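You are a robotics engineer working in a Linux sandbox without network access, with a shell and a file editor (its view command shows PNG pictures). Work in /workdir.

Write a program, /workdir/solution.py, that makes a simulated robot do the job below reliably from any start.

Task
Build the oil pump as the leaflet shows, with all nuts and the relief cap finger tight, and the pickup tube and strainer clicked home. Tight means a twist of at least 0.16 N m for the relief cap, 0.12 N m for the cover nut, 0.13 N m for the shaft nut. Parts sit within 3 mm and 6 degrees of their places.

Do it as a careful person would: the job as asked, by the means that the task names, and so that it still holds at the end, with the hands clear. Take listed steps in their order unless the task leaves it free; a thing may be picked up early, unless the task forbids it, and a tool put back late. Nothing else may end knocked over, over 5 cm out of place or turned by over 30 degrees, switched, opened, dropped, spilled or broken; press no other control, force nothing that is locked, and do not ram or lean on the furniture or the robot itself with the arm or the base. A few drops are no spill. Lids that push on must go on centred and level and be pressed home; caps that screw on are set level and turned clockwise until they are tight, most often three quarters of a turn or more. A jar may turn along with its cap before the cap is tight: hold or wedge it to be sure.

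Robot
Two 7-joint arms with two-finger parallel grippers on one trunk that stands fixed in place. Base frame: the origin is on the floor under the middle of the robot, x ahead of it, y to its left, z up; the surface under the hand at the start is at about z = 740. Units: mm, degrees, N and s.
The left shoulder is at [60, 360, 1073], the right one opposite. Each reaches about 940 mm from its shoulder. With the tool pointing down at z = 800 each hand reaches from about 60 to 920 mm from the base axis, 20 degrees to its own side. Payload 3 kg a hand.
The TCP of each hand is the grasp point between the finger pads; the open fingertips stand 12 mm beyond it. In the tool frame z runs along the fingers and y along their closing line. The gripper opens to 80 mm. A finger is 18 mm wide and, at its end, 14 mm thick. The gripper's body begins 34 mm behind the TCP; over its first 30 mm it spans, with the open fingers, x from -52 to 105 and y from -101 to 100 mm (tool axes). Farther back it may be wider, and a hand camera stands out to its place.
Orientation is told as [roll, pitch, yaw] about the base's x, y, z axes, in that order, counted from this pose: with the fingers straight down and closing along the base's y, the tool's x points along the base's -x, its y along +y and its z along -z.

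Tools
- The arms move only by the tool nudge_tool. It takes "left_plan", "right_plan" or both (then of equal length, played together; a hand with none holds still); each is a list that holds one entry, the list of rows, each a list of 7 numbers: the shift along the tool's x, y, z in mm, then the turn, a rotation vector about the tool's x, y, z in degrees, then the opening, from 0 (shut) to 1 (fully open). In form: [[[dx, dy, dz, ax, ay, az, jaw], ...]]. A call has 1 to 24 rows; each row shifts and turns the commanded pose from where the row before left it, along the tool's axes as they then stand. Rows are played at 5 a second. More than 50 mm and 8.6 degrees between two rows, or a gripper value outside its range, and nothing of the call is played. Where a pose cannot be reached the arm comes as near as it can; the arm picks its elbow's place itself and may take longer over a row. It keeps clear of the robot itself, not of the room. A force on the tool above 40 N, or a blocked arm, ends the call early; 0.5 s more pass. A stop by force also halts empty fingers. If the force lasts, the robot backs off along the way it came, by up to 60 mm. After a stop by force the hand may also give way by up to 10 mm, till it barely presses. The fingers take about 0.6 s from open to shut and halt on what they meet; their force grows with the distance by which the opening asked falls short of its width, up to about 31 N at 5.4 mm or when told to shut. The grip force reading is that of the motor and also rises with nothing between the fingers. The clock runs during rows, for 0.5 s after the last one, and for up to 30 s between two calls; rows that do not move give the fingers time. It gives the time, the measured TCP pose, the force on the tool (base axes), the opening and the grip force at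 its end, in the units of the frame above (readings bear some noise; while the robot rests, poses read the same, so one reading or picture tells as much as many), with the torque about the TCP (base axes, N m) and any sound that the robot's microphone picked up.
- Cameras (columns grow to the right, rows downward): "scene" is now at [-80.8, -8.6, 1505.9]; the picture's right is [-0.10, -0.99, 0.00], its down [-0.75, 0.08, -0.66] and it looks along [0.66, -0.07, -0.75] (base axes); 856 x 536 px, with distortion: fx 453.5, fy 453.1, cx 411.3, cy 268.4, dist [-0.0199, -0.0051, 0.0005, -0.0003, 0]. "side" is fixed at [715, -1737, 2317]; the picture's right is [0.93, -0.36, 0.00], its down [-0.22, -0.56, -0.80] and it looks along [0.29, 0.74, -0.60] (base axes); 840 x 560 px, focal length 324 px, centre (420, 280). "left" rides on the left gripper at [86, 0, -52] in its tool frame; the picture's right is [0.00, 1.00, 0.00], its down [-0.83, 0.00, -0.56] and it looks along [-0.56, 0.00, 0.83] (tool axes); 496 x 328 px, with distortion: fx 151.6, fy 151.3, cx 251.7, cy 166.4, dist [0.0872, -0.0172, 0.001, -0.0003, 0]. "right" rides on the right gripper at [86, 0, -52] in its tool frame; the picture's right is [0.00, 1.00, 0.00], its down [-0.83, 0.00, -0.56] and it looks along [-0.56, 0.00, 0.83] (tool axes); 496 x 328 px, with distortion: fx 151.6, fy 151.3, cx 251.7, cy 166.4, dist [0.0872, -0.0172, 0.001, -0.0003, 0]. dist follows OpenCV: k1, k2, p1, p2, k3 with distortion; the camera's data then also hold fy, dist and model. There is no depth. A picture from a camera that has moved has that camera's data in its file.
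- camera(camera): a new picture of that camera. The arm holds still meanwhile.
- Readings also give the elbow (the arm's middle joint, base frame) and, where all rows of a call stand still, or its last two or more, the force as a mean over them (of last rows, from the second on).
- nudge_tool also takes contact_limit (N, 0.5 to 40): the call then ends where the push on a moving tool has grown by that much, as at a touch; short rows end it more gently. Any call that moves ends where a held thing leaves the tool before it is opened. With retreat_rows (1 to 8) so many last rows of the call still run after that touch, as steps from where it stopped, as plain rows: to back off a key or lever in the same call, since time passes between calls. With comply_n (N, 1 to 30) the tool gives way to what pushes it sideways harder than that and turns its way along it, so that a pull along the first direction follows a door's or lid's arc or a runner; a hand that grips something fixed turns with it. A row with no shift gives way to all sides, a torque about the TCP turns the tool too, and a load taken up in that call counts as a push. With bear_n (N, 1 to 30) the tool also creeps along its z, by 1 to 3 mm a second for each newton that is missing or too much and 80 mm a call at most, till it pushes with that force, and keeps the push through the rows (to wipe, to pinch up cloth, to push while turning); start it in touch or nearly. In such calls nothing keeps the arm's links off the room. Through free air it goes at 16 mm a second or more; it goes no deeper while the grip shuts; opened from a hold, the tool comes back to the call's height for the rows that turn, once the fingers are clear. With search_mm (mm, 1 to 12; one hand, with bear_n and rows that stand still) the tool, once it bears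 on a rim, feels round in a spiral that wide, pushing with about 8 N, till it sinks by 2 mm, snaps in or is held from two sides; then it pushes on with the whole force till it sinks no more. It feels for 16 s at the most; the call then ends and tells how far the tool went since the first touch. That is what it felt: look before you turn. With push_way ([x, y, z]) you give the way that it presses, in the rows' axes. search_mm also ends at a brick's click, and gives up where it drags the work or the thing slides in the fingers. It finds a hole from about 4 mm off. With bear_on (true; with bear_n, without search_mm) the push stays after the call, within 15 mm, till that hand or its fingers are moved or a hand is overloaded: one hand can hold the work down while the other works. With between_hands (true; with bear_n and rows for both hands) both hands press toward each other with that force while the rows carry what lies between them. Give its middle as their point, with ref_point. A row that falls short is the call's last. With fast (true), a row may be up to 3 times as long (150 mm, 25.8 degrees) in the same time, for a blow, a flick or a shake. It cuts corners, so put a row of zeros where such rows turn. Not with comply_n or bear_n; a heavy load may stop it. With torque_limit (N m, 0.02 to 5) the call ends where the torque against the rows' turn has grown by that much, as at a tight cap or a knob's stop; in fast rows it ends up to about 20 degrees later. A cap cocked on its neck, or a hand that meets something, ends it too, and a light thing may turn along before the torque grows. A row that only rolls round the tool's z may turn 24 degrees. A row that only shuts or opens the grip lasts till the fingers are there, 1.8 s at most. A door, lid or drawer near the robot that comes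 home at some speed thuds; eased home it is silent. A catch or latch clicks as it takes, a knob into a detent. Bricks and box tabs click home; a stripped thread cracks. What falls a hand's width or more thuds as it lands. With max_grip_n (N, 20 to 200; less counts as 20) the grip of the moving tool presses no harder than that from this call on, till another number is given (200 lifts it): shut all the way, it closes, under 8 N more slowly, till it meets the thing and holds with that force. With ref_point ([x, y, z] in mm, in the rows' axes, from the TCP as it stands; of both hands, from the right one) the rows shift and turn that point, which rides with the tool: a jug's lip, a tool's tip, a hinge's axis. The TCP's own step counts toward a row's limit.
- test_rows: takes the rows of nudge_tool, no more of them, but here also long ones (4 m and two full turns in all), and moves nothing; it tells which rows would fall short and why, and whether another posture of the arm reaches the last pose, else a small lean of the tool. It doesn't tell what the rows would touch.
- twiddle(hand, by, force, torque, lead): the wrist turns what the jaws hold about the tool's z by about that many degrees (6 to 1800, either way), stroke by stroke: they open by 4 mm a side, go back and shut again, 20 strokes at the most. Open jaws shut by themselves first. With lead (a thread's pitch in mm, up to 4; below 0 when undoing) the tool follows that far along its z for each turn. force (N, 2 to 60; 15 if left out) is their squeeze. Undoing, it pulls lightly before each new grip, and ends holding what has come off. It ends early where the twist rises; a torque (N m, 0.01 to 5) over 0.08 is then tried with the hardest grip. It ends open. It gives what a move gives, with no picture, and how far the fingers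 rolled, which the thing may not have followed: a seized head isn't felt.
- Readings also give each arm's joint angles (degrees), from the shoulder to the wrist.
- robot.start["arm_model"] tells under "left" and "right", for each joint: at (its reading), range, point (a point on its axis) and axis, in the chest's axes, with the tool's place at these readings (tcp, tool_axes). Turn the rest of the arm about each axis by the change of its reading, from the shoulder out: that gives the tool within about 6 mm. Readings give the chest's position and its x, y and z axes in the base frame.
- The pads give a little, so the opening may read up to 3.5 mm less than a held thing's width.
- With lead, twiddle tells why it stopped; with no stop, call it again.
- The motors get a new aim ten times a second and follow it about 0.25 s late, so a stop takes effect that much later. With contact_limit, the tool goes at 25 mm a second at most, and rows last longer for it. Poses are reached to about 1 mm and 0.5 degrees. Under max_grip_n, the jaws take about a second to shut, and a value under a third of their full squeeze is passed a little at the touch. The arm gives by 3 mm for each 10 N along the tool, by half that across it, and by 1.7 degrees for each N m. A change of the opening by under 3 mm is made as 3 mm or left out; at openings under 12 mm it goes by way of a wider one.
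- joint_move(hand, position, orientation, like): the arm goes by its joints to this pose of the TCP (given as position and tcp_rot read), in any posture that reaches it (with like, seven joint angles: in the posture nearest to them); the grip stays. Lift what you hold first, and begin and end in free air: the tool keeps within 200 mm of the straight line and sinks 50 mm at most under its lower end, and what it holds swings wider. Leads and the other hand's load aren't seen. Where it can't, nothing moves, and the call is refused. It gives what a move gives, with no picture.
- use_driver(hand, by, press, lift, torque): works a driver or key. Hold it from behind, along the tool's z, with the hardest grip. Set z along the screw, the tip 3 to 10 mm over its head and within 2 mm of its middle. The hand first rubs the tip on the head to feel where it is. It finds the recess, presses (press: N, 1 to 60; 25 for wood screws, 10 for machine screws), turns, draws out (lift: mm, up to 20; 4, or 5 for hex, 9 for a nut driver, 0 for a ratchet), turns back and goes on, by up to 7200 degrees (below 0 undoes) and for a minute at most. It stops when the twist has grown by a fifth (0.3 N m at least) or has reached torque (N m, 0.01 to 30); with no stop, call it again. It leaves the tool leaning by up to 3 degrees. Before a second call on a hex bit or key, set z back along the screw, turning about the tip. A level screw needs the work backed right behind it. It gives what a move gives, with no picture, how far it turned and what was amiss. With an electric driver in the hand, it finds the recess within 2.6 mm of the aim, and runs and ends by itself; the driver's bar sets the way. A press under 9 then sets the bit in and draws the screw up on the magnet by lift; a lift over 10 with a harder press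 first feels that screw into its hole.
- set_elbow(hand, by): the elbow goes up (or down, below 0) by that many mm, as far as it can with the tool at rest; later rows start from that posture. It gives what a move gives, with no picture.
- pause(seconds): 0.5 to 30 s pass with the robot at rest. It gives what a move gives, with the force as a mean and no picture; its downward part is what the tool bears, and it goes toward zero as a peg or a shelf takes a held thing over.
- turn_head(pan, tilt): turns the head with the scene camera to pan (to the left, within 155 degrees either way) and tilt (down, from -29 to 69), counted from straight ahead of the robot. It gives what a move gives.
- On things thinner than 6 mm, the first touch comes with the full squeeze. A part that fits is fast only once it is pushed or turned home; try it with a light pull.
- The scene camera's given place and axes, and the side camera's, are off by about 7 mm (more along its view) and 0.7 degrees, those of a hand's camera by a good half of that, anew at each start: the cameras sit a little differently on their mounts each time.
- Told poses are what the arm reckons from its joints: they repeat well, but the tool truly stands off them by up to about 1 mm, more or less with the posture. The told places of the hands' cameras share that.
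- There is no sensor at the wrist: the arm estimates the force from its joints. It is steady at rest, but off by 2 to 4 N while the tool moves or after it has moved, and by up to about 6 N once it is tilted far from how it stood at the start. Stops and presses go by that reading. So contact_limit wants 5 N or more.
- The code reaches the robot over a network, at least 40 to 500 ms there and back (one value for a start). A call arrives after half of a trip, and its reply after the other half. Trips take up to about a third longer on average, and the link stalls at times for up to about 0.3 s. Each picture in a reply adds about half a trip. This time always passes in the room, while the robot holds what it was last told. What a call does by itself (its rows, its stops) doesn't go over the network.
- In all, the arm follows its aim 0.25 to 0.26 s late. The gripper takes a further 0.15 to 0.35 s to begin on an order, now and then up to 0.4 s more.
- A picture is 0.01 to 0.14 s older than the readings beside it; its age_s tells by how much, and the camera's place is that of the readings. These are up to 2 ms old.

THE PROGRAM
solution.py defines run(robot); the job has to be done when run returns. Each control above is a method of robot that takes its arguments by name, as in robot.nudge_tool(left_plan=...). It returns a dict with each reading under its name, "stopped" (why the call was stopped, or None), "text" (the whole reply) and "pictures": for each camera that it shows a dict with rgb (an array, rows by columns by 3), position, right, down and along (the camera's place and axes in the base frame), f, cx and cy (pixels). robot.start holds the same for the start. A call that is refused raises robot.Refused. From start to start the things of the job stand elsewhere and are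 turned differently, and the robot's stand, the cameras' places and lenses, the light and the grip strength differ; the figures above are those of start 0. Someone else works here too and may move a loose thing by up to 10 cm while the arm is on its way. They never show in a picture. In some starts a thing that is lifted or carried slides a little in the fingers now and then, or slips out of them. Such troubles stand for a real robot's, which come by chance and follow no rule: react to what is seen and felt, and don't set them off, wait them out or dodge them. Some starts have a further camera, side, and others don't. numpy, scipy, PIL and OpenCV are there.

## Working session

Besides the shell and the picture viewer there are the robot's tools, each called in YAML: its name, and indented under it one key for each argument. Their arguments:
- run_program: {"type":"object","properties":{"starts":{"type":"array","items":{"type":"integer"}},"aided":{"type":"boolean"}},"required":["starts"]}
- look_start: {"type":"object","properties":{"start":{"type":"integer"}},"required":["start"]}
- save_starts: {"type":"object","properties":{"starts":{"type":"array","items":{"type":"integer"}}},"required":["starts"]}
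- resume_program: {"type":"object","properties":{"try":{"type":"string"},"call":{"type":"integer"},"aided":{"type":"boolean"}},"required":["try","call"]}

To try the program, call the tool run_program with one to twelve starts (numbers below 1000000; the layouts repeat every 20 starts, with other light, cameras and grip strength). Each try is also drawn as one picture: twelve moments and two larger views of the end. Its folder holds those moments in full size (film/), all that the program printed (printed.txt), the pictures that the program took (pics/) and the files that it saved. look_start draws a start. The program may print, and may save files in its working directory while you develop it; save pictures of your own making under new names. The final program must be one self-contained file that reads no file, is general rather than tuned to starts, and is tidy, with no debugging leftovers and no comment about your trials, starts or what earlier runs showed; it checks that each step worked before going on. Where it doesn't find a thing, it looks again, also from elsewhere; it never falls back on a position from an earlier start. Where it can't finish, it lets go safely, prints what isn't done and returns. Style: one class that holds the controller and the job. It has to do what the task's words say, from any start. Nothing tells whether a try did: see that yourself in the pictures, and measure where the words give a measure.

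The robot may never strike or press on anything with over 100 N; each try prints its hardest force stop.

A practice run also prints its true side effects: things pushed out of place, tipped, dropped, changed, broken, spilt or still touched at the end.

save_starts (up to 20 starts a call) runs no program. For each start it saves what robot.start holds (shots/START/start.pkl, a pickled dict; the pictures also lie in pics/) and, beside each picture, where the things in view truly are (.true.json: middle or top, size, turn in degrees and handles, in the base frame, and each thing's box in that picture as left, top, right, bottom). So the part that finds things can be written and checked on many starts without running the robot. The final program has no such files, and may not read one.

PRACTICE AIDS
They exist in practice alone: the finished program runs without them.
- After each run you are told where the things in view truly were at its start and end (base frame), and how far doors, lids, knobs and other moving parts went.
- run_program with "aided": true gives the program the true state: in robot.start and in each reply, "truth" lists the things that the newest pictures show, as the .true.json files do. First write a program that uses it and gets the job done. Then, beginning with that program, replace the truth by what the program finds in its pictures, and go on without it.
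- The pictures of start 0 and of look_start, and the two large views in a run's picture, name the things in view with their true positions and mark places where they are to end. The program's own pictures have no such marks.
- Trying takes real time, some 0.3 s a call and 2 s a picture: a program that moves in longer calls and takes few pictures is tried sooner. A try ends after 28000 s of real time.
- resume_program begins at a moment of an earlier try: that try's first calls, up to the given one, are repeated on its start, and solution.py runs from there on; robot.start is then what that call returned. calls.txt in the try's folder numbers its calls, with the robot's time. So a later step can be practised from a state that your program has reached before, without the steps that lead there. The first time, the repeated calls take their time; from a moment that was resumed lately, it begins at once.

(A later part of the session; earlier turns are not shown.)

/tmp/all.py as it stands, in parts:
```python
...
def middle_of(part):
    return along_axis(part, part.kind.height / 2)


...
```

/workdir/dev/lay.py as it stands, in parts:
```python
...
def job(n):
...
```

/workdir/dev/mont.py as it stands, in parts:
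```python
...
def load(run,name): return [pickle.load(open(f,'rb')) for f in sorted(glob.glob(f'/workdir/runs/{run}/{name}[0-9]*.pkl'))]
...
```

```bash
cd /workdir; cat src/40_parts.py src/45_close.py
```

```text
# --------------------------------------------------------------------------- the loose parts
# A part's frame has the origin under its foot and z up its axis. Its shape is a list of convex pieces.

def drum(z0, z1, radius, top_radius=None, corners=20, x=0.0, y=0.0):
    ring = heading(np.arange(corners) * 360.0 / corners)
    return np.vstack([radius * ring + [x, y, z0], (top_radius or radius) * ring + [x, y, z1]])


def hexagon(z0, z1, across_flats):
    """A hexagon with its corners on the x axis, so that fingers closing along y meet its flats."""
    return drum(z0, z1, across_flats / np.sqrt(3), corners=6)


def block(low, high):
    return np.array(list(itertools.product(*zip(low, high))), float)


def slab(half_x, half_y, corner, z0, z1):
    return np.vstack([drum(z0, z1, corner, corners=8, x=sx * (half_x - corner), y=sy * (half_y - corner))
                      for sx in (-1, 1) for sy in (-1, 1)])


def teeth(z0, z1):
    return [drum(z0, z1, 13)] + [block((10, -2.2, z0), (21, 2.2, z1)) @ about_z(36 * k).T for k in range(10)]


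def kind(count, colour, shape, grip=(0, 0, 0, 0), period=0, flats=10, seen=None, shaft=None, light=(-9, 9),
         hue=(-9, 9), lies=(), across=0, crown=None):
    """A kind of part.

    grip: the height of the TCP over its foot, the width that reads, and the openings to take it and to let it go.
    across: the turn of the hand that takes it. flats: the turn between two ways to take it.
    crown: the height at which fingertips that are set on it come to rest.
    period: the turn after which its silhouette is the same (0: round).
    seen: the pieces that show their own colour when it stands, as polished flanks mirror the bench;
    shaft: such a flank in front of them. light, hue: the ranges of its mean brightness and hue.
    lies: the tilts at which it can rest when it has fallen over.
    """
    corners = np.vstack(shape)
    return Record(count=count, colour=colour, shape=shape, period=period, flats=flats, seen=seen, shaft=shaft,
                  light=light, hue=hue, lies=lies, across=across, hold=(grip[0] - PAD) * UP, width=grip[1],
                  opening=grip[2], release=grip[3], height=corners[:, 2].max(), crown=crown or corners[:, 2].max(),
                  radius=np.hypot(corners[:, 0], corners[:, 1]).max())


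RACK = 14.0  # the height of the wooden rack, in whose holes the dowels stand
PAD = 4.0  # how far beyond the TCP a part's hold lies
BRASS, COPPER = (0.0, 0.27), (0.3, 0.7)
KINDS = {
    "rack": kind(1, "wood", [block((-105, -65, 0), (105, 65, RACK))], period=180),
    "dowel": kind(2, "grey", [drum(0, 42, 5)], (42, 8.8, 30, 17), seen=[drum(40, 42, 4.7)], lies=(90,)),
    "short gear": kind(1, "grey", [drum(8, 32, 20.5), drum(0, 66, 7)], (64, 13.5, 36, 24), period=36,
                       seen=[drum(30, 32, 17.5), drum(64, 66, 7)], shaft=[drum(32, 56, 7)], lies=(90, 113)),
    "long gear": kind(1, "grey", [drum(8, 32, 20.5), drum(0, 85, 7), drum(85, 100, 5)], (69, 13.5, 36, 24), period=36,
                      seen=[drum(30, 32, 17.5), drum(84, 100, 5.5)], shaft=[drum(32, 76, 7)], lies=(90, 103)),
    "plunger": kind(1, "warm", [drum(0, 26, 8)], (31, 14.3, 36, 24), hue=BRASS, lies=(90,)),
    "spring": kind(1, "blue", [drum(0, 36, 7.5)], (38, 13.5, 36, 24), lies=(90,)),
    "relief cap": kind(1, "grey", [hexagon(0, 21, 30), drum(21, 31, 14, 12)], (23, 29.5, 52, 43), period=60, flats=60,
                       seen=[hexagon(19, 21, 30), drum(21, 31, 14, 12)], light=(-9, -0.35), lies=(90, 180)),
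    "cover": kind(1, "grey", [slab(70, 52, 8, 0, 10), block((-33, -16, 10), (33, 16, 22)), drum(10, 24, 13, x=15, y=33)],
                  (25, 65.5, 80, 80), period=180, flats=180, light=(0.1, 9), across=90, crown=22),
    "bush": kind(2, "warm", [drum(0, 17, 10), drum(17, 25, 13)], (30, 25, 46, 36), hue=COPPER, lies=(80, 180)),
    "cover nut": kind(4, "grey", [drum(0, 3, 11), hexagon(3, 11, 16)], (16.5, 15.5, 38, 26), flats=60,
                      light=(-0.3, 9), lies=(110, 180)),
    "drive gear": kind(1, "grey", [drum(0, 10, 32), drum(10, 20, 15)], (24, 29.6, 50, 40), light=(-9, -0.15), lies=(180,)),
    "shaft nut": kind(1, "warm", [drum(0, 3, 13), hexagon(3, 11, 19)], (16.5, 18.5, 42, 31), flats=60, hue=BRASS,
                      lies=(110, 180)),
    "tube": kind(1, "warm", [drum(0, 60, 9), drum(13, 16, 13), drum(60, 72, 9, 26.5), drum(72, 82, 26.5)],
                 (81, 52, 76, 68), hue=BRASS, lies=(77.1, 180)),
    "strainer": kind(1, "grey", [drum(0, 12, 29)], (14, 56.7, 78, 74), light=(0.0, 9)),
}


def colour_on(name, floor):
    """The map in which a kind of part stands out from the bench or, higher up, from the wooden rack."""
    return "warmer than wood" if KINDS[name].colour == "warm" and floor > TABLE else KINDS[name].colour


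def make_part(name, middle, yaw=0.0, tilt=0.0, floor=TABLE):
    """A part that rests on the floor with the middle of its axis over a place; its axis leans toward yaw."""
    axes = about_z(yaw) @ turned([0, tilt, 0])
    lowest = (np.vstack(KINDS[name].shape) @ axes[2]).min()
    foot = at_height(np.asarray(middle[:2]) - axes[:2, 2] * KINDS[name].height / 2, floor - lowest)
    return Record(name=name, kind=KINDS[name], colour=colour_on(name, floor), foot=foot, axes=axes, yaw=yaw, tilt=tilt,
                  floor=floor, score=0.0)


def along_axis(part, height):
    return part.foot + height * part.axes[:, 2]


def middle_of(part):
    return along_axis(part, part.kind.height / 2)


def pieces_of(part, pieces=None):
    return [piece @ part.axes.T + part.foot for piece in pieces or part.kind.shape]


def frame_round(view, pieces, margin):
    """The corner and shape of a window that holds the pieces' picture."""
    pixels = project(view, np.vstack(pieces))
    low = np.floor(pixels.min(0) - margin)
    return low, tuple(np.minimum(np.ceil(pixels.max(0) + margin - low).astype(int) + 1, 600)[::-1])


def silhouette(view, pieces, low, shape):
    """The share of each pixel of a window that the pieces cover."""
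    fine = np.zeros((3 * shape[0], 3 * shape[1]), np.uint8)
    for piece in pieces:
        corners = np.rint(((project(view, piece) - low) * 3 + 1) * 16).astype(np.int32)
        cv2.fillConvexPoly(fine, cv2.convexHull(corners), 255, 8, 4)
    return cv2.resize(fine, shape[::-1], interpolation=cv2.INTER_AREA).astype(np.float32) / 255


def window(image, low, shape):
    """The part of an image that begins at a corner; beyond the picture it is 0."""
    shift = np.array([[1, 0, -low[0]], [0, 1, -low[1]]], np.float32)
    return cv2.warpAffine(image, shift, shape[::-1], flags=cv2.INTER_NEAREST)


def match_part(views, part, reach, seen=None, band=3.0):
    """Shifts a part by up to reach to where its silhouettes match the views best, and scores it (1: perfectly)."""
    seen = seen or (part.kind.seen if part.tilt == 0 else None)
    pieces = pieces_of(part, seen)
    anchor = np.mean([piece.mean(0) for piece in pieces], 0)
    shifts = level_grid((0, 0), reach, reach, min(reach / 12, 1.5), 0.0)
    total, weights = np.full(shifts.shape[:2], 0.0), 0.01
    for view in views:
        blur = band * view.focal[0] / max((anchor - view.place) @ view.axes[2], 30.0)
        low, shape = frame_round(view, pieces, 2 * blur + 2)
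        mask, care = silhouette(view, pieces, low, shape), window(view.clear, low, shape)
        shown = (mask * care).sum() / (mask.sum() + 1e-6)
        if shown < 0.6:
            continue
        if seen:
            care *= 1 - np.maximum(silhouette(view, pieces_of(part), low, shape) - mask, 0) * 0.7
        if seen and part.kind.shaft:
            care *= 1 - silhouette(view, pieces_of(part, part.kind.shaft), low, shape)
        rim = (cv2.GaussianBlur(mask, (0, 0), 0.7) - cv2.GaussianBlur(mask, (0, 0), blur + 0.7)) * care
        inner, outer = np.maximum(rim, 0), np.maximum(-rim, 0)
        kernel = inner / (inner.sum() + 1e-6) - outer / (outer.sum() + 1e-6)
        moves = project(view, anchor + shifts) - project(view, anchor)
        pad = int(min(np.abs(moves).max(), 80)) + 2
        image = window(view.maps[part.colour], low - pad, (shape[0] + 2 * pad, shape[1] + 2 * pad))
        weight = (shown * (view.place - anchor)[2] / np.linalg.norm(view.place - anchor)) ** 2
        total += weight * sample(cv2.matchTemplate(image, kernel, cv2.TM_CCORR), moves + pad)
        weights += weight
    peak = np.maximum(total - (total.max() - 0.03 * weights), 0)
    peak *= np.linalg.norm(shifts - shifts.reshape(-1, 3)[total.argmax()], axis=-1) < 4
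    found = Record(**vars(part))
    found.foot = part.foot + np.tensordot(peak, shifts, 2) / peak.sum()
    found.score = float(total.max() / weights)
    return found


def colour_fit(views, part):
    """How well (0 to 1) the brightness and hue at a part's place suit its kind."""
    sums, pieces = np.full(4, 1e-6), pieces_of(part)
    for view in views:
        low, shape = frame_round(view, pieces, 1)
        mask = silhouette(view, pieces, low, shape) * window(view.maps[part.colour] * view.clear, low, shape)
        sums += [mask.sum()] + [(mask * window(m, low, shape)).sum() for m in (view.light, view.warm, view.orange)]
    light, hue = sums[1] / sums[0], sums[3] / sums[2]
    off = max(part.kind.light[0] - light, light - part.kind.light[1], 0) / 0.5
    if part.kind.colour == "warm":
        off += max(part.kind.hue[0] - hue, hue - part.kind.hue[1], 0) / 0.15
    return max(1 - off, 0.3)


def views_of(views, place, count):
    """The views that show a place most steeply."""
    showing = [view for view in views if sample(view.clear, project(view, place)) > 0.99]
    return sorted(showing, key=lambda view: apart(view.place, place) / (view.place[2] - place[2]))[:count]


def best_pose(views, name, near, reach, tilts, floor=TABLE):
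    """The best match of a kind near a place, over these tilts and all turns that show."""
    period, trials = KINDS[name].period, []
    for tilt in tilts:
        step = 15 if tilt % 180 else 6
        yaws = range(0, 360, step) if tilt % 180 else range(0, period, step) if period > 36 else [0]
        found = max((match_part(views, make_part(name, near, yaw, tilt, floor), reach) for yaw in yaws),
                    key=lambda part: part.score)
        if len(yaws) > 1:
            found = max((match_part(views, make_part(name, middle_of(found), found.yaw + turn, tilt, floor), 5)
                         for turn in np.linspace(-step, step, 9) * 0.67), key=lambda part: part.score)
        trials.append(found)
    found = max(trials, key=lambda part: part.score)
    found.score *= colour_fit(views, found)
    return found


def agreed(views, images, grid, slant, unseen):
    """The mean of the two lowest values that the views' images show at each point of a level grid.

    Views count only where they look down at no more than slant.
    """
    lowest, second = np.full((2,) + grid.shape[:2], 2.0, np.float32)
    for view, image in zip(views, images):
        near = np.linalg.norm(grid - view.place, axis=-1) * np.cos(np.radians(slant)) < view.place[2] - TABLE
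        seen = sample(np.where(view.clear > 0, image, np.float32(9)), project(view, grid[near]), 9.0)
        seen[seen > 1] = 2
        second[near] = np.minimum(second[near], np.maximum(lowest[near], seen))
        lowest[near] = np.minimum(lowest[near], seen)
    return np.where(lowest > 1, unseen, np.where(second > 1, lowest, (lowest + second) / 2))


def covers(pieces, place, margin):
    """Whether a place lies within a margin of the pieces, seen from above."""
    outline = cv2.convexHull(np.vstack(pieces)[:, :2].astype(np.float32))
    return cv2.pointPolygonTest(outline, (float(place[0]), float(place[1])), True) > -margin


def survey_grid(z):
    return level_grid((600, -100), 420, 700, 2.0, z)


def map_bench(views):
    """The cells of the survey grid on the open bench, and convex pieces for the leaflet and the box behind it."""
    def square(cells):
        return np.ones((cells, cells), np.uint8)

    def footprint(points):
        return ((np.abs(points[..., 1]) < 210) & (points[..., 0] > 0)).astype(float)

    grid = survey_grid(TABLE)
    free = (agreed(views, [view.thing for view in views], grid + 3 * UP, 68, 1) < 0.5).astype(np.uint8)
    labels = ndimage.label(cv2.morphologyEx(free, cv2.MORPH_OPEN, square(9)))[0]
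    largest = (labels == 1 + np.argmax(np.bincount(labels.ravel())[1:])).astype(np.uint8)
    corners = cv2.boxPoints(cv2.minAreaRect(cv2.findNonZero(largest)))
    top = cv2.fillConvexPoly(np.zeros_like(free), corners.astype(np.int32), 1)
    taken = top * (1 - free)
    stand = find_pattern(taken[150:], grid[150:], footprint, (60, 250), np.arange(-24, 25, 1.5), 0.2)[0]
    own = (grid - at_height(stand, 0)) @ about_z(stand[2])
    behind = (own[..., 0] > -6) & (np.abs(own[..., 1]) < 216)
    labels = ndimage.label(cv2.morphologyEx(taken * (~behind & (own[..., 0] > -20)), cv2.MORPH_OPEN, square(29)))[0]
    boxes = np.unique(labels[(labels > 0) & (own[..., 0] > 115)])
    walls = [placed(stand, [(x, y, TABLE + z) for x, z in ((0, 0), (93, 268), (195, 0)) for y in (-211, 211)])]
    walls += [grid[labels == label] + 200 * UP for label in boxes]
    return (cv2.erode(top * ~np.isin(labels, boxes), square(9)) > 0) & ~behind, walls


def spots(views, colour, bench):
    """The lumps of a colour on the bench: middle, radius of the circle that fits in, and the views that show it."""
    heights, images = (6, 20, 32, 45), [view.maps[colour] for view in views]
    slices = np.array([agreed(views, images, survey_grid(TABLE + height), 55, 0) for height in heights])
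    blobs = ndimage.binary_fill_holes((cv2.GaussianBlur(slices.max(0), (0, 0), 0.8) > 0.4) & bench)
    depth = cv2.GaussianBlur(ndimage.distance_transform_edt(blobs).astype(np.float32) * 2, (0, 0), 1.0)
    peaks = (depth > 1.5) & (depth > cv2.dilate(depth, np.ones((9, 9), np.uint8)) - 0.8)
    labels, count = ndimage.label(ndimage.binary_dilation(peaks, iterations=2))
    for label in range(1, count + 1):
        cells = labels == label
        place = survey_grid(TABLE + heights[np.argmax(slices[:, cells].mean(1))])[cells].mean(0)
        radius, near = depth[cells].max(), views_of(views, place, 6)
        ring = place + (1.5 * radius + 12) * heading(np.arange(0, 360, 15))
        round_it = np.median([sample(view.maps[colour], project(view, ring)) for view in near] or [np.ones(24)], 0)
        if round_it.mean() < (0.7 if radius > 35 else 0.4):
            yield Record(colour=colour, place=place, radius=radius, views=near)


def find_parts(views, wanted, known, pump, bench):
    """The known parts and those of the wanted kinds that the views show on the bench beside them and the pump."""
    found, wanted = list(known), list(wanted)
    taken = [pump] + [pieces_of(part) for part in known if part.name != "rack"]
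    colours = {colour_on(name, floor) for name in wanted for floor in (TABLE, TABLE + RACK)}
    lumps = [spot for colour in sorted(colours) for spot in spots(views, colour, bench)]

    def trials(names, fallen):
        for spot, name in itertools.product(lumps, sorted(names)):
            sort = KINDS[name]
            on_rack = any(part.name == "rack" and covers(pieces_of(part), spot.place, 0) for part in found)
            floor = TABLE + on_rack * (RACK - 10 * (name == "dowel" and not fallen))
            if (colour_on(name, floor) != spot.colour or not sort.radius / 4 - 2 < spot.radius < sort.radius + 12
                    or any(covers(shape, spot.place, 3) for shape in taken)):
                continue
            if fallen and sort.lies:
                yield best_pose(spot.views[:4], name, spot.place, 12 + sort.height / 2 * (sort.height > 60), sort.lies, floor)
            elif not fallen:
                yield best_pose(spot.views, name, spot.place, max(12, sort.radius / 3), [0], floor)

    def accept(candidates, least):
        for part in sorted(candidates, key=lambda part: -part.score):
            if (part.score > least and part.name in wanted
                    and not any(covers(shape, middle_of(part), 3) for shape in taken)):
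                wanted.remove(part.name)
                found.append(part)
                taken.extend([pieces_of(part)] if part.name != "rack" else [])

    def reconsidered(part):
        if not (part.kind.lies and 0.52 < part.score < 0.7):
            return part
        middle = middle_of(part)
        fallen = best_pose(views_of(views, middle, 4), part.name, middle, 12, part.kind.lies, part.floor)
        return fallen if fallen.score > part.score + 0.12 else part

    accept(trials({"rack", "cover"} & set(wanted), False), 0.35)
    for rack in [part for part in found if part.name == "rack" and "dowel" in wanted]:
        seeds = level_grid((0, 0), 90, 50, 20.0, 42.0).reshape(-1, 3) @ rack.axes.T + rack.foot
        lumps += [Record(colour="grey", place=seed, radius=4, views=views_of(views, seed, 6)) for seed in seeds]
    accept(trials({"tube"} & set(wanted), True), 0.5)
    standing = list(trials(set(wanted) - {"rack", "cover"}, False))
    accept(map(reconsidered, standing), 0.52)
    accept(standing + list(trials(set(wanted), True)), 0.22)
    return found

# --------------------------------------------------------------------------- a part from close by

def cover_outline(z):
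    holes = [hole(*place, z + 10, 5.7, 12) for place in STUDS] + [hole(*place, z + 10, 5.4, 12) for place in DOWEL_HOLES]
    bores = [hole(*place, z + 22, 10.2) for place in (LONG_SHAFT, SHORT_SHAFT)] + [hole(*PORT, z + 24, 9.3)]
    return np.concatenate([rectangle(70, 52, z + 10, 10)] + holes + bores)


def best_of(views, parts, reach, seen=None):
    return max((match_part(views, part, reach, seen, 2.0) for part in parts), key=lambda part: part.score)


def variants(part, turns=(0,), tilts=(0,)):
    return [make_part(part.name, middle_of(part), part.yaw + turn, part.tilt + tilt, part.floor)
            for turn in turns for tilt in tilts]


def hexagon_yaw(view, part):
    """The turn of a nut, from how sharply the picture changes across the edges of its top."""
    yaws, share = np.arange(0.0, 60.0, 2.0), np.linspace(0.08, 0.92, 9)[:, None]
    corners = (part.kind.shape[1][0, 0] - 0.3) * heading(yaws[:, None] + np.arange(0, 361, 60))
    edges = corners[:, :-1, None] * (1 - share) + corners[:, 1:, None] * share
    pixels = project(view, along_axis(part, part.kind.height) + edges)
    along = pixels[:, :, -1:] - pixels[:, :, :1]
    along /= np.linalg.norm(along, axis=-1, keepdims=True)
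    across, image = along[..., ::-1] * [1, -1], np.dstack([view.light, view.maps[part.colour]])
    change = [sum(np.linalg.norm(sample(image, pixels + k * across + 0.6 * way)
                                 - sample(image, pixels + k * across - 0.6 * way), axis=-1) for k in (-0.6, 0, 0.6))
              for way in (across, along)]
    energy = (np.sqrt(change[0]) - np.sqrt(change[1])).sum((1, 2))
    return bearing(np.maximum(energy - np.median(energy), 0) ** 2 @ heading(6 * yaws)) / 6


def slot_pose(view, part):
    """The place and turn of the drive gear's slot."""
    def darkness(points):
        return -ramp(np.maximum(np.linalg.norm(points, axis=-1) - 7.4, np.abs(points[..., 1]) - 5.4), 0.4, -0.4)

    grid = level_grid(part.foot, 16, 16, 0.4, part.foot[2] + part.kind.height - 0.5)
    image = sample(view.light, project(view, grid))
    return find_pattern(np.minimum(image, np.median(image)), grid, darkness, (10, 10), np.arange(0, 180, 1.5), 0.02)[0]


def cover_pose(views, pose, z, spread):
    """The pose of the cover with its foot at this height, and the share of its outline that was found."""
    outline = cover_outline(z)
    return fit_outlines(views, [view.light for view in views], lambda pose: [outline_at(pose, outline)] * len(views),
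                        pose, spread, (6, 4, 3, 2, 2), 0.1)


def covered_pose(view, body, reach, seats):
    """As gasket_pose, for a body that bears the cover and, on that, the parts of these seats."""
    if reach:
        grid = level_grid(body, reach + 90, reach + 90, 3.0, FACE + 10)
        rough = find_pattern(sample(view.maps["grey"], project(view, grid)), grid,
                             lambda points: 1.0 * (np.abs(points[..., :2]) < (70, 52)).all(-1), (85, 67),
                             body[2] + np.arange(-45, 46, 3), 0.1)
        body = rough[0]
    hide(view, [placed(body, piece) for seat in seats for piece in seat.pieces])
    return cover_pose([view], body, FACE + 0.2, (4, 4, 3))


def refine(view, part):
    """A part's exact place and turn from a picture taken close above it."""
    if part.tilt % 180:
        for step in (3.0, 1.0):
            tilts = step * np.arange(-2, 5) if part.name == "tube" and step > 1 else [0]
            part = best_of([view], variants(part, step * np.arange(-3, 4), tilts), 8)
        return part
    seen = teeth(31, 32) if part.kind.period == 36 else None
    turns = np.arange(0, part.kind.period, 3.0 if seen else 2.0) if part.kind.period in (36, 60) else [0]
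    found = best_of([view], variants(part, turns), 8, seen)
    pose = np.array([*found.foot[:2], found.yaw])
    if "nut" in part.name:
        pose[2] = hexagon_yaw(view, found)
    elif part.name == "drive gear":
        pose = slot_pose(view, found)
    elif part.name == "cover":
        pose = max((cover_pose([view], pose + [0, 0, half], part.floor, (4, 4, 3)) for half in (0, 180)),
                   key=lambda fit: fit[1])[0]
    return Record(**{**vars(make_part(part.name, pose, pose[2], part.tilt, part.floor)), "score": found.score})
```

```bash
cd /workdir; cat dev/lg.sh; cat dev/hook.py; cat dev/full.py; cat dev/lay.py; cat dev/r3.py; ls runs | tail -30; grep -n "cover nut" runs/028_start119/printed.txt | head -30
```

```text
#!/bin/bash
# lg.sh run from to [width]
awk -v a=$2 -v b=$3 '/^#/{n=substr($1,2)+0} n>=a&&n<=b' /workdir/runs/$1/log.txt | sed -E "s/ j\[[^]]*\]//; s/nudge/n/; s/contact_limit/cl/; s/, /,/g; s/stopped in row ([0-9]+) \((left|right) hand\)/row\1/" | cut -c1-${4:-170}

import pickle, time, traceback
KNOWN={h+k for h in HANDS for k in('_position','_tcp_rot','_contact_force','_moment','_grip_width','_grasp_force','_joint angles','_elbow','_mean force')}|{h+" joints allow a turn about the tool's z of" for h in HANDS}|{'clock','chest position','chest axes','head pan, tilt','stopped','stops so far'}
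class Spy:
    """wraps the robot: logs calls, saves pictures"""
    def __init__(s,robot): s.r=robot; s.start=robot.start; s.n=0; s.last=robot.start; s.tag='x'; s.truth=None; s.Refused=robot.Refused; s.log=open('log.txt','w'); s.job=None
    def __getattr__(s,name):
        def f(**kw):
            o=getattr(s.r,name)(**kw); s.n+=1
            if 'left_position' in o:
                s.last=o; hs=[h for h in HANDS if h+'_plan' in kw or kw.get('hand')==h] or HANDS
                for h in hs:
                    ex={k:v for k,v in kw.items() if not k.endswith('_plan') and k!='hand'}
                    extra=[l[:200] for l in o["text"].split("\n") if l.split(':')[0] not in KNOWN]
                    st=(o['stopped'] or '').replace("the force on the tool changed by as much as was asked","touch").split("; the commanded")[0]
                    print(f"#{s.n} t{o['clock']} {name[:5]}{len(kw.get(h+'_plan',[[]])[0])} {h[0]} {o[h+'_position']} {o[h+'_tcp_rot']} F{o[h+'_contact_force']} M{o[h+'_moment'][2]} w{o[h+'_grip_width']} g{o[h+'_grasp_force']:.0f} j{[int(a) for a in o[h+'_joint angles']]}",ex or '',st,extra or '',file=s.log,flush=True)
            elif name=='camera':
                h=kw['camera']; d=dict(o['pictures'][h]); d['read']={k:v for k,v in s.last.items() if k not in('pictures','arm_model','text','truth')}; d['truth']=s.truth=o.get('truth'); d['hand']=h
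                j=s.job; d['mount']=j.mount.get(h); d['body']=j.body; d['held']=slim(j.held.get(h)); d['loose']=[slim(p) for p in j.loose]; d['nfit']=len(j.fitted)
                pickle.dump(d,open(f'{s.n:04d}_{s.tag}.pkl','wb')); print(f'#{s.n} camera {h} {s.tag}',file=s.log,flush=True)
            else: print(f'#{s.n} {name}',o['text'][:300].replace('\n',' | '),file=s.log,flush=True)
            return o
        return f
def slim(p): return p and {k:v for k,v in vars(p).items() if k!='kind'}

NM={'long-shaft gear':'long gear','short-shaft gear':'short gear','relief plunger':'plunger','relief spring':'spring','flanged bush':'bush','pump cover':'cover','pickup tube':'tube','pickup strainer':'strainer'}
I=lambda a:np.rint(a).astype(int).tolist()
feels=[]
def instrument(j,spy):
    def say(*a): print('>',*a,file=spy.log,flush=True)
    def wrapm(name,pre=None,post=None):
        f=getattr(j,name)
        def g(*a,**k):
            if pre: pre(*a,**k)
            r=f(*a,**k)
            if post: post(r,*a,**k)
            return r
        setattr(j,name,g)
    def tag(t): spy.tag=t.replace(' ','-')
    def near(name,p):
        T=[t for t in spy.truth or [] if NM.get(t['name'],t['name'])==name]
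        return min(T,key=lambda t:np.linalg.norm(np.subtract(t['centre'],p))) if T else None
    def tdiff(p):
        m=middle_of(p); t=near(p.name,m)
        return f"true-est {np.round(np.subtract(t['centre'],m),1).tolist()} yaw {t['yaw']}/{p.yaw:.0f} tilt {t['tilt']}" if t else ''
    def heldtrue(hand):
        h=j.held[hand]
        if h and spy.truth:
            P=j.pose(hand); A=axes_of(P); m=P[:3]+A@middle_of(h); t=near(h.name,m)
            if t:
                d=np.subtract(t['centre'],m); say('held',h.name,(A.T@d).round(1).tolist(),'tilt',t['tilt'])
                if np.abs(d).max()>2 or t['tilt']>2: print(f"  #{spy.n} SLID {h.name} tool {(A.T@d).round(1).tolist()} tilt {t['tilt']}")
    def bodytrue():
        t=near('oil pump body',[600,0,770])
        return (np.r_[np.array(t['centre'][:2])-23.4*heading(t['yaw'])[:2],t['yaw']]-j.body).round(1).tolist() if t else ''
    wrapm('survey',lambda:tag('survey'),lambda r:print(f"survey t{j.state['clock']:.0f} n{len(j.loose)}",[(p.name,p.tilt,round(p.score,2)) for p in j.loose if p.score<.45 or (p.tilt and p.name!='tube')]))
    wrapm('fit',lambda s:say('FIT',s.name,len(j.fitted)),lambda r,s:say('DONE',s.name))
    wrapm('search',lambda:(tag('search'),print(f'  #{spy.n} search',j.lost_at is not None and I(j.lost_at))),lambda r:print('   found',[(p.name,I(middle_of(p)),p.tilt,round(p.score,2)) for p in j.loose[-1:]]))
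    wrapm('inspect',lambda h,p,y:tag('nadir_'+p.name),lambda r,h,p,y:say('inspect',p.name,round(r.score,2),(middle_of(r)-middle_of(p)).round(1).tolist(),tdiff(r)))
    wrapm('hover',lambda pl,p:(tag('hover_'+p.name),say('plan',pl.hand,'direct' if pl.direct else 'RELAY',round(pl.cost,1),I(pl.pick),I(pl.put),pl.sweep)),lambda r,pl,p:r or print(f'  #{spy.n} hover doubt',p.name))
    wrapm('locate_body',lambda h,y:tag('body'),lambda r,h,y:(say('body',j.body.round(1).tolist(),bodytrue()),heldtrue(h)))
    wrapm('feel_top',None,lambda r,h,s:(say('proud',round(r,1)),abs(r)>1.2 and print(f'  #{spy.n} proud {s.name} {r:.1f}')))
    wrapm('feel_for_hole',lambda h:say('feel'),lambda r,h:feels.append(j.held[h].name.split()[-1]+'' if r else j.held[h].name+f'!{spy.n}'))
    wrapm('wind_down',lambda *a:say('wind'))
    wrapm('take_again',lambda s:print(f'  #{spy.n} take again',s.name))
    wrapm('set_down',lambda h,g,y:print(f'  #{spy.n} set down',g.name,g.tilt))
    wrapm('recover',lambda h:print(f'  #{spy.n} recover',h))
    wrapm('tighten',lambda *a:say('tighten'),lambda *a:say('tight'))
    def inhand(h,seat,*a):
        if seat.name in BULKY: tag('held_'+seat.name); j.look(h); heldtrue(h)
    wrapm('insert',inhand)
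def run(robot):
    spy=Spy(robot); j=PumpBuilder(spy); spy.job=j; t0=time.process_time(); instrument(j,spy)
    try: j.build()
    except Exception: traceback.print_exc(file=__import__('sys').stdout)
    print('feels',' '.join(feels))
    print(f"end t{j.state['clock']:.0f} cpu{time.process_time()-t0:.0f} calls{spy.n}")
exec(open('/workdir/dev/t.py').read())
LAY={**pickle.load(open('/workdir/dev/lay0.pkl','rb')),**pickle.load(open('/workdir/dev/lay1.pkl','rb'))}
def job(n):
    L=LAY[n]; j=PumpBuilder(Record(start=pickle.load(open(glob.glob('/workdir/runs/020_start20/start.pkl')[0],'rb')))); j.body=L['body']; j.bench=L['bench']; j.loose=[unslim(p) for p in L['loose']]
    j.walls=[solid(L['walls'][0],3)]+[solid(b,15) for b in L['walls'][1:]]
    T=truths(n+20)
    for nm in('short gear','long gear'):
        t=[t for t in T if NM.get(t['name'])==nm][0]
        if t['tilt']<5: j.loose=[p for p in j.loose if p.name!=nm]+[make_part(nm,t['centre'],t['yaw'])]
    return j
exec(open('/workdir/dev/lay.py').read())
I=lambda a:np.rint(a).astype(int).tolist()
for n in range(int(sys.argv[1]),20,2):
    j=job(n); o=[]; t0=time.time(); j.search=lambda n:None
    for s in SEATS:
        try:
          for k in range(4):
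            part,pl=j.choose(s); j.forget(part)
            if not pl.direct or pl.cost>9 or np.abs(pl.pick[4:]).max()>0: o.append(f'{"" if pl.direct else "RELAY "}{s.name} {pl.hand[0]} c{pl.cost:.1f} {I(pl.pick)}->{I(pl.put[3:] if pl.direct else pl.put)}')
            if pl.direct: break
            j.loose.append(make_part(s.name,middle_of(pl.goal),pl.goal.yaw if pl.goal.period==360 else part.yaw+pl.put[3]-pl.pick[3],pl.goal.tilt))
          if s.name=='shaft nut':
            w=j.plan_bracing(); o.append(f'brace {w.holder[0]} {I(w.brace[3])} {I(w.start[3])} c{w.cost:.1f}')
        except Mishap as m: o.append(f'{s.name.upper()} {m}')
        j.fitted.append(s)
    print(n,round(time.time()-t0),' | '.join(o),flush=True)
024_start60
024_start63
024_start64
024_start67
025_start61
025_start66
025_start71
025_start83
026_start66
027_start100
027_start102
027_start104
027_start107
027_start108
027_start109
027_start110
027_start114
028_start101
028_start103
028_start105
028_start106
028_start111
028_start112
028_start113
028_start115
028_start116
028_start117
028_start118
028_start119
029_start115
8:  #425 set down cover nut 0.0
9:cover nut: there is no way to take it
12:   found [('cover nut', [820, -145, 746], 0, 0.84)]
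13:cover nut: there is no way to take it
16:   found [('cover nut', [820, -144, 746], 0, 0.86)]
17:cover nut: there is no way to take it
20:   found [('cover nut', [820, -145, 746], 0, 0.87)]
21:cover nut: there is no way to take it
24:   found [('cover nut', [820, -145, 746], 0, 0.85)]
25:cover nut: there is no way to take it
28:   found [('cover nut', [820, -145, 746], 0, 0.85)]
29:cover nut: there is no way to take it
32:   found [('cover nut', [820, -144, 746], 0, 0.85)]
33:cover nut: there is no way to take it
36:   found [('cover nut', [820, -144, 746], 0, 0.86)]
37:cover nut: there is no way to take it
40:   found [('cover nut', [820, -145, 746], 0, 0.85)]
41:cover nut: there is no way to take it
43:Not fitted: cover nut, drive gear, shaft nut, tube, strainer
```

```bash
cd /workdir; cat > dev/a1.py <<'E'
exec(open('/workdir/dev/lay.py').read())
I=lambda a:np.rint(a).astype(int).tolist()
j=job(19); print(I(j.body),[(p.name,I(middle_of(p))) for p in j.loose if 'nut' in p.name])
for f in sorted(glob.glob('runs/028_start119/*.pkl'))[::12]:
    d=pickle.load(open(f,'rb'))
    if 'loose' in d: print(f[-30:],d['nfit'],[I(p['foot'][:2]) for p in d['loose'] if p['name']=='cover nut'],[I(t['centre'][:2]) for t in d['truth'] or [] if t['name']=='cover nut'])
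E
python dev/a1.py | head -20; head -8 runs/028_start119/printed.txt
```

```text
[704, -105, 98] [('shaft nut', [669, -275, 746]), ('cover nut', [665, -332, 746]), ('cover nut', [560, -90, 746]), ('cover nut', [547, -517, 746])]
s/028_start119/0003_survey.pkl 0 [] [[560, -89], [821, -144], [547, -516], [665, -332]]
s/028_start119/0028_survey.pkl 0 [] [[560, -89], [821, -144], [547, -516], [665, -332]]
s/028_start119/0053_survey.pkl 0 [] [[560, -89], [821, -144], [547, -516], [665, -332]]
_start119/0087_hover_dowel.pkl 0 [[820, -144], [664, -332], [547, -516], [558, -90]] [[560, -89], [821, -144], [547, -516], [665, -332]]
rt119/0141_nadir_long-gear.pkl 3 [[820, -144], [664, -332], [547, -516], [558, -90]] [[560, -89], [821, -144], [547, -516], [665, -332]]
uns/028_start119/0222_body.pkl 7 [[820, -144], [664, -332], [547, -516], [558, -90]] [[560, -89], [821, -144], [547, -516], [665, -332]]
uns/028_start119/0279_body.pkl 10 [[820, -144], [547, -516], [558, -90]] [[560, -89], [821, -144], [547, -516], [671, -77]]
s/028_start119/0514_search.pkl 13 [] [[671, -166], [821, -144], [748, -157], [657, -53]]
s/028_start119/0547_search.pkl 13 [] [[671, -166], [821, -144], [748, -157], [657, -53]]
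s/028_start119/0582_search.pkl 13 [] [[671, -166], [821, -144], [748, -157], [657, -53]]
survey t132 n19 [('short gear', 113, 0.44)]
  #78 set down dowel 0.0
short gear: there is no way to take it
  #114 recover left
  #115 search [824, 77, 759]
   found [('short gear', [819, 86, 773], 0, 0.6)]
  #131 SLID short gear tool [0.2, 0.2, 0.5] tilt 8
  #425 set down cover nut 0.0
```

```bash
cd /workdir; cat runs/028_start115/printed.txt | head -20; grep -n "FIT shaft nut\|bear_on\|tight" runs/028_start115/log.txt | cut -c1-200 | tail -22; cat dev/x2.py
```

```text
survey t126 n19 []
  #216 proud cover 1.4
shaft nut: it did not get tight
  #764 recover left
  #765 take again shaft nut
shaft nut: it did not get tight
  #941 recover left
  #942 take again shaft nut
shaft nut: it did not get tight
  #1110 recover left
  #1111 take again shaft nut
shaft nut: it did not get tight
  #1292 recover left
  #1293 take again shaft nut
  #1368 proud strainer 1.4
The pump is built.
feels plunger
end t2683 cpu92 calls1369
460:> tighten
495:> tight
547:> tighten
583:> tight
635:> tighten
669:> tight
703:> FIT shaft nut 15
736:#605 t1380.1 nudge3 l [532.5, 122.9, 829.0] [0.0, -57.9, -89.9] F[-4.0, 15.6, 15.2] M0.43 w0.0 g21 j[133, -48, -119, 133, 51, 21, -136] {'bear_n': 20, 'bear_on': True}  ['left_still pressing with:
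738:> tighten
914:> FIT shaft nut 15
929:#779 t1677.0 nudge3 l [532.6, 124.1, 826.7] [1.1, -58.1, -90.3] F[-4.2, 15.0, 13.1] M0.3 w0.0 g0 j[58, 36, -46, 131, 102, 77, -150] {'bear_n': 20, 'bear_on': True}  ['left_still pressing with: 20'
931:> tighten
1112:> FIT shaft nut 15
1128:#957 t1973.0 nudge3 l [533.2, 122.2, 828.7] [0.5, -58.1, -89.7] F[-4.3, 14.2, 15.5] M0.38 w0.5 g2 j[55, 34, -43, 130, 100, 74, -150] {'bear_n': 20, 'bear_on': True}  ['left_still pressing with: 2
1130:> tighten
1297:> FIT shaft nut 15
1312:#1125 t2263.2 nudge3 l [533.9, 121.8, 828.3] [0.8, -58.1, -89.9] F[-3.9, 15.1, 14.6] M0.28 w0.5 g2 j[54, 33, -42, 130, 100, 73, -150] {'bear_n': 20, 'bear_on': True}  ['left_still pressing with: 
1314:> tighten
1504:> FIT shaft nut 15
1520:#1308 t2566.8 nudge3 l [531.7, 121.3, 828.2] [0.7, -58.0, -89.7] F[-2.1, 15.6, 13.9] M0.51 w0.2 g2 j[54, 33, -42, 131, 100, 73, -150] {'bear_n': 20, 'bear_on': True}  ['left_still pressing with: 
1522:> tighten
1532:> tight

def run(robot):
    j=PumpBuilder(robot); h='right'; o='left'; start=pose_at((531,81.8,850),120,-20); j.aim[h]=pose_at((530.6,82.3,875.5),120,-20); j.opening[h]=31; j.opening[o]=0; k=[0]
    def say(tag,pic=False):
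        T=''
        if pic:
            r=robot.camera(camera=o); k[0]+=1; cv2.imwrite(f'p{k[0]:02d}.png',r['pictures'][o]['rgb'][...,::-1])
            T=[(t['name'][:5],t['centre'][:2],t['yaw']) for t in r['truth'] if t['name'] in('drive gear','oil pump body')]
        s=j.state; print(tag,s['left_position'],s['left_contact_force'],s['right_moment'][2],s['right_grip_width'],(s['stopped'] or '')[:40],s.get('left_still pressing with'),T,flush=True)
    for s in range(3):
        j.move(h,start,opening=31); say('start',True); j.set_jaws(h,0)
        for to in range(6,61,6):
            j.move(h,yawed(start,-to)); say(to,s>0 and to%12==0)
        j.set_jaws(h,31)
```

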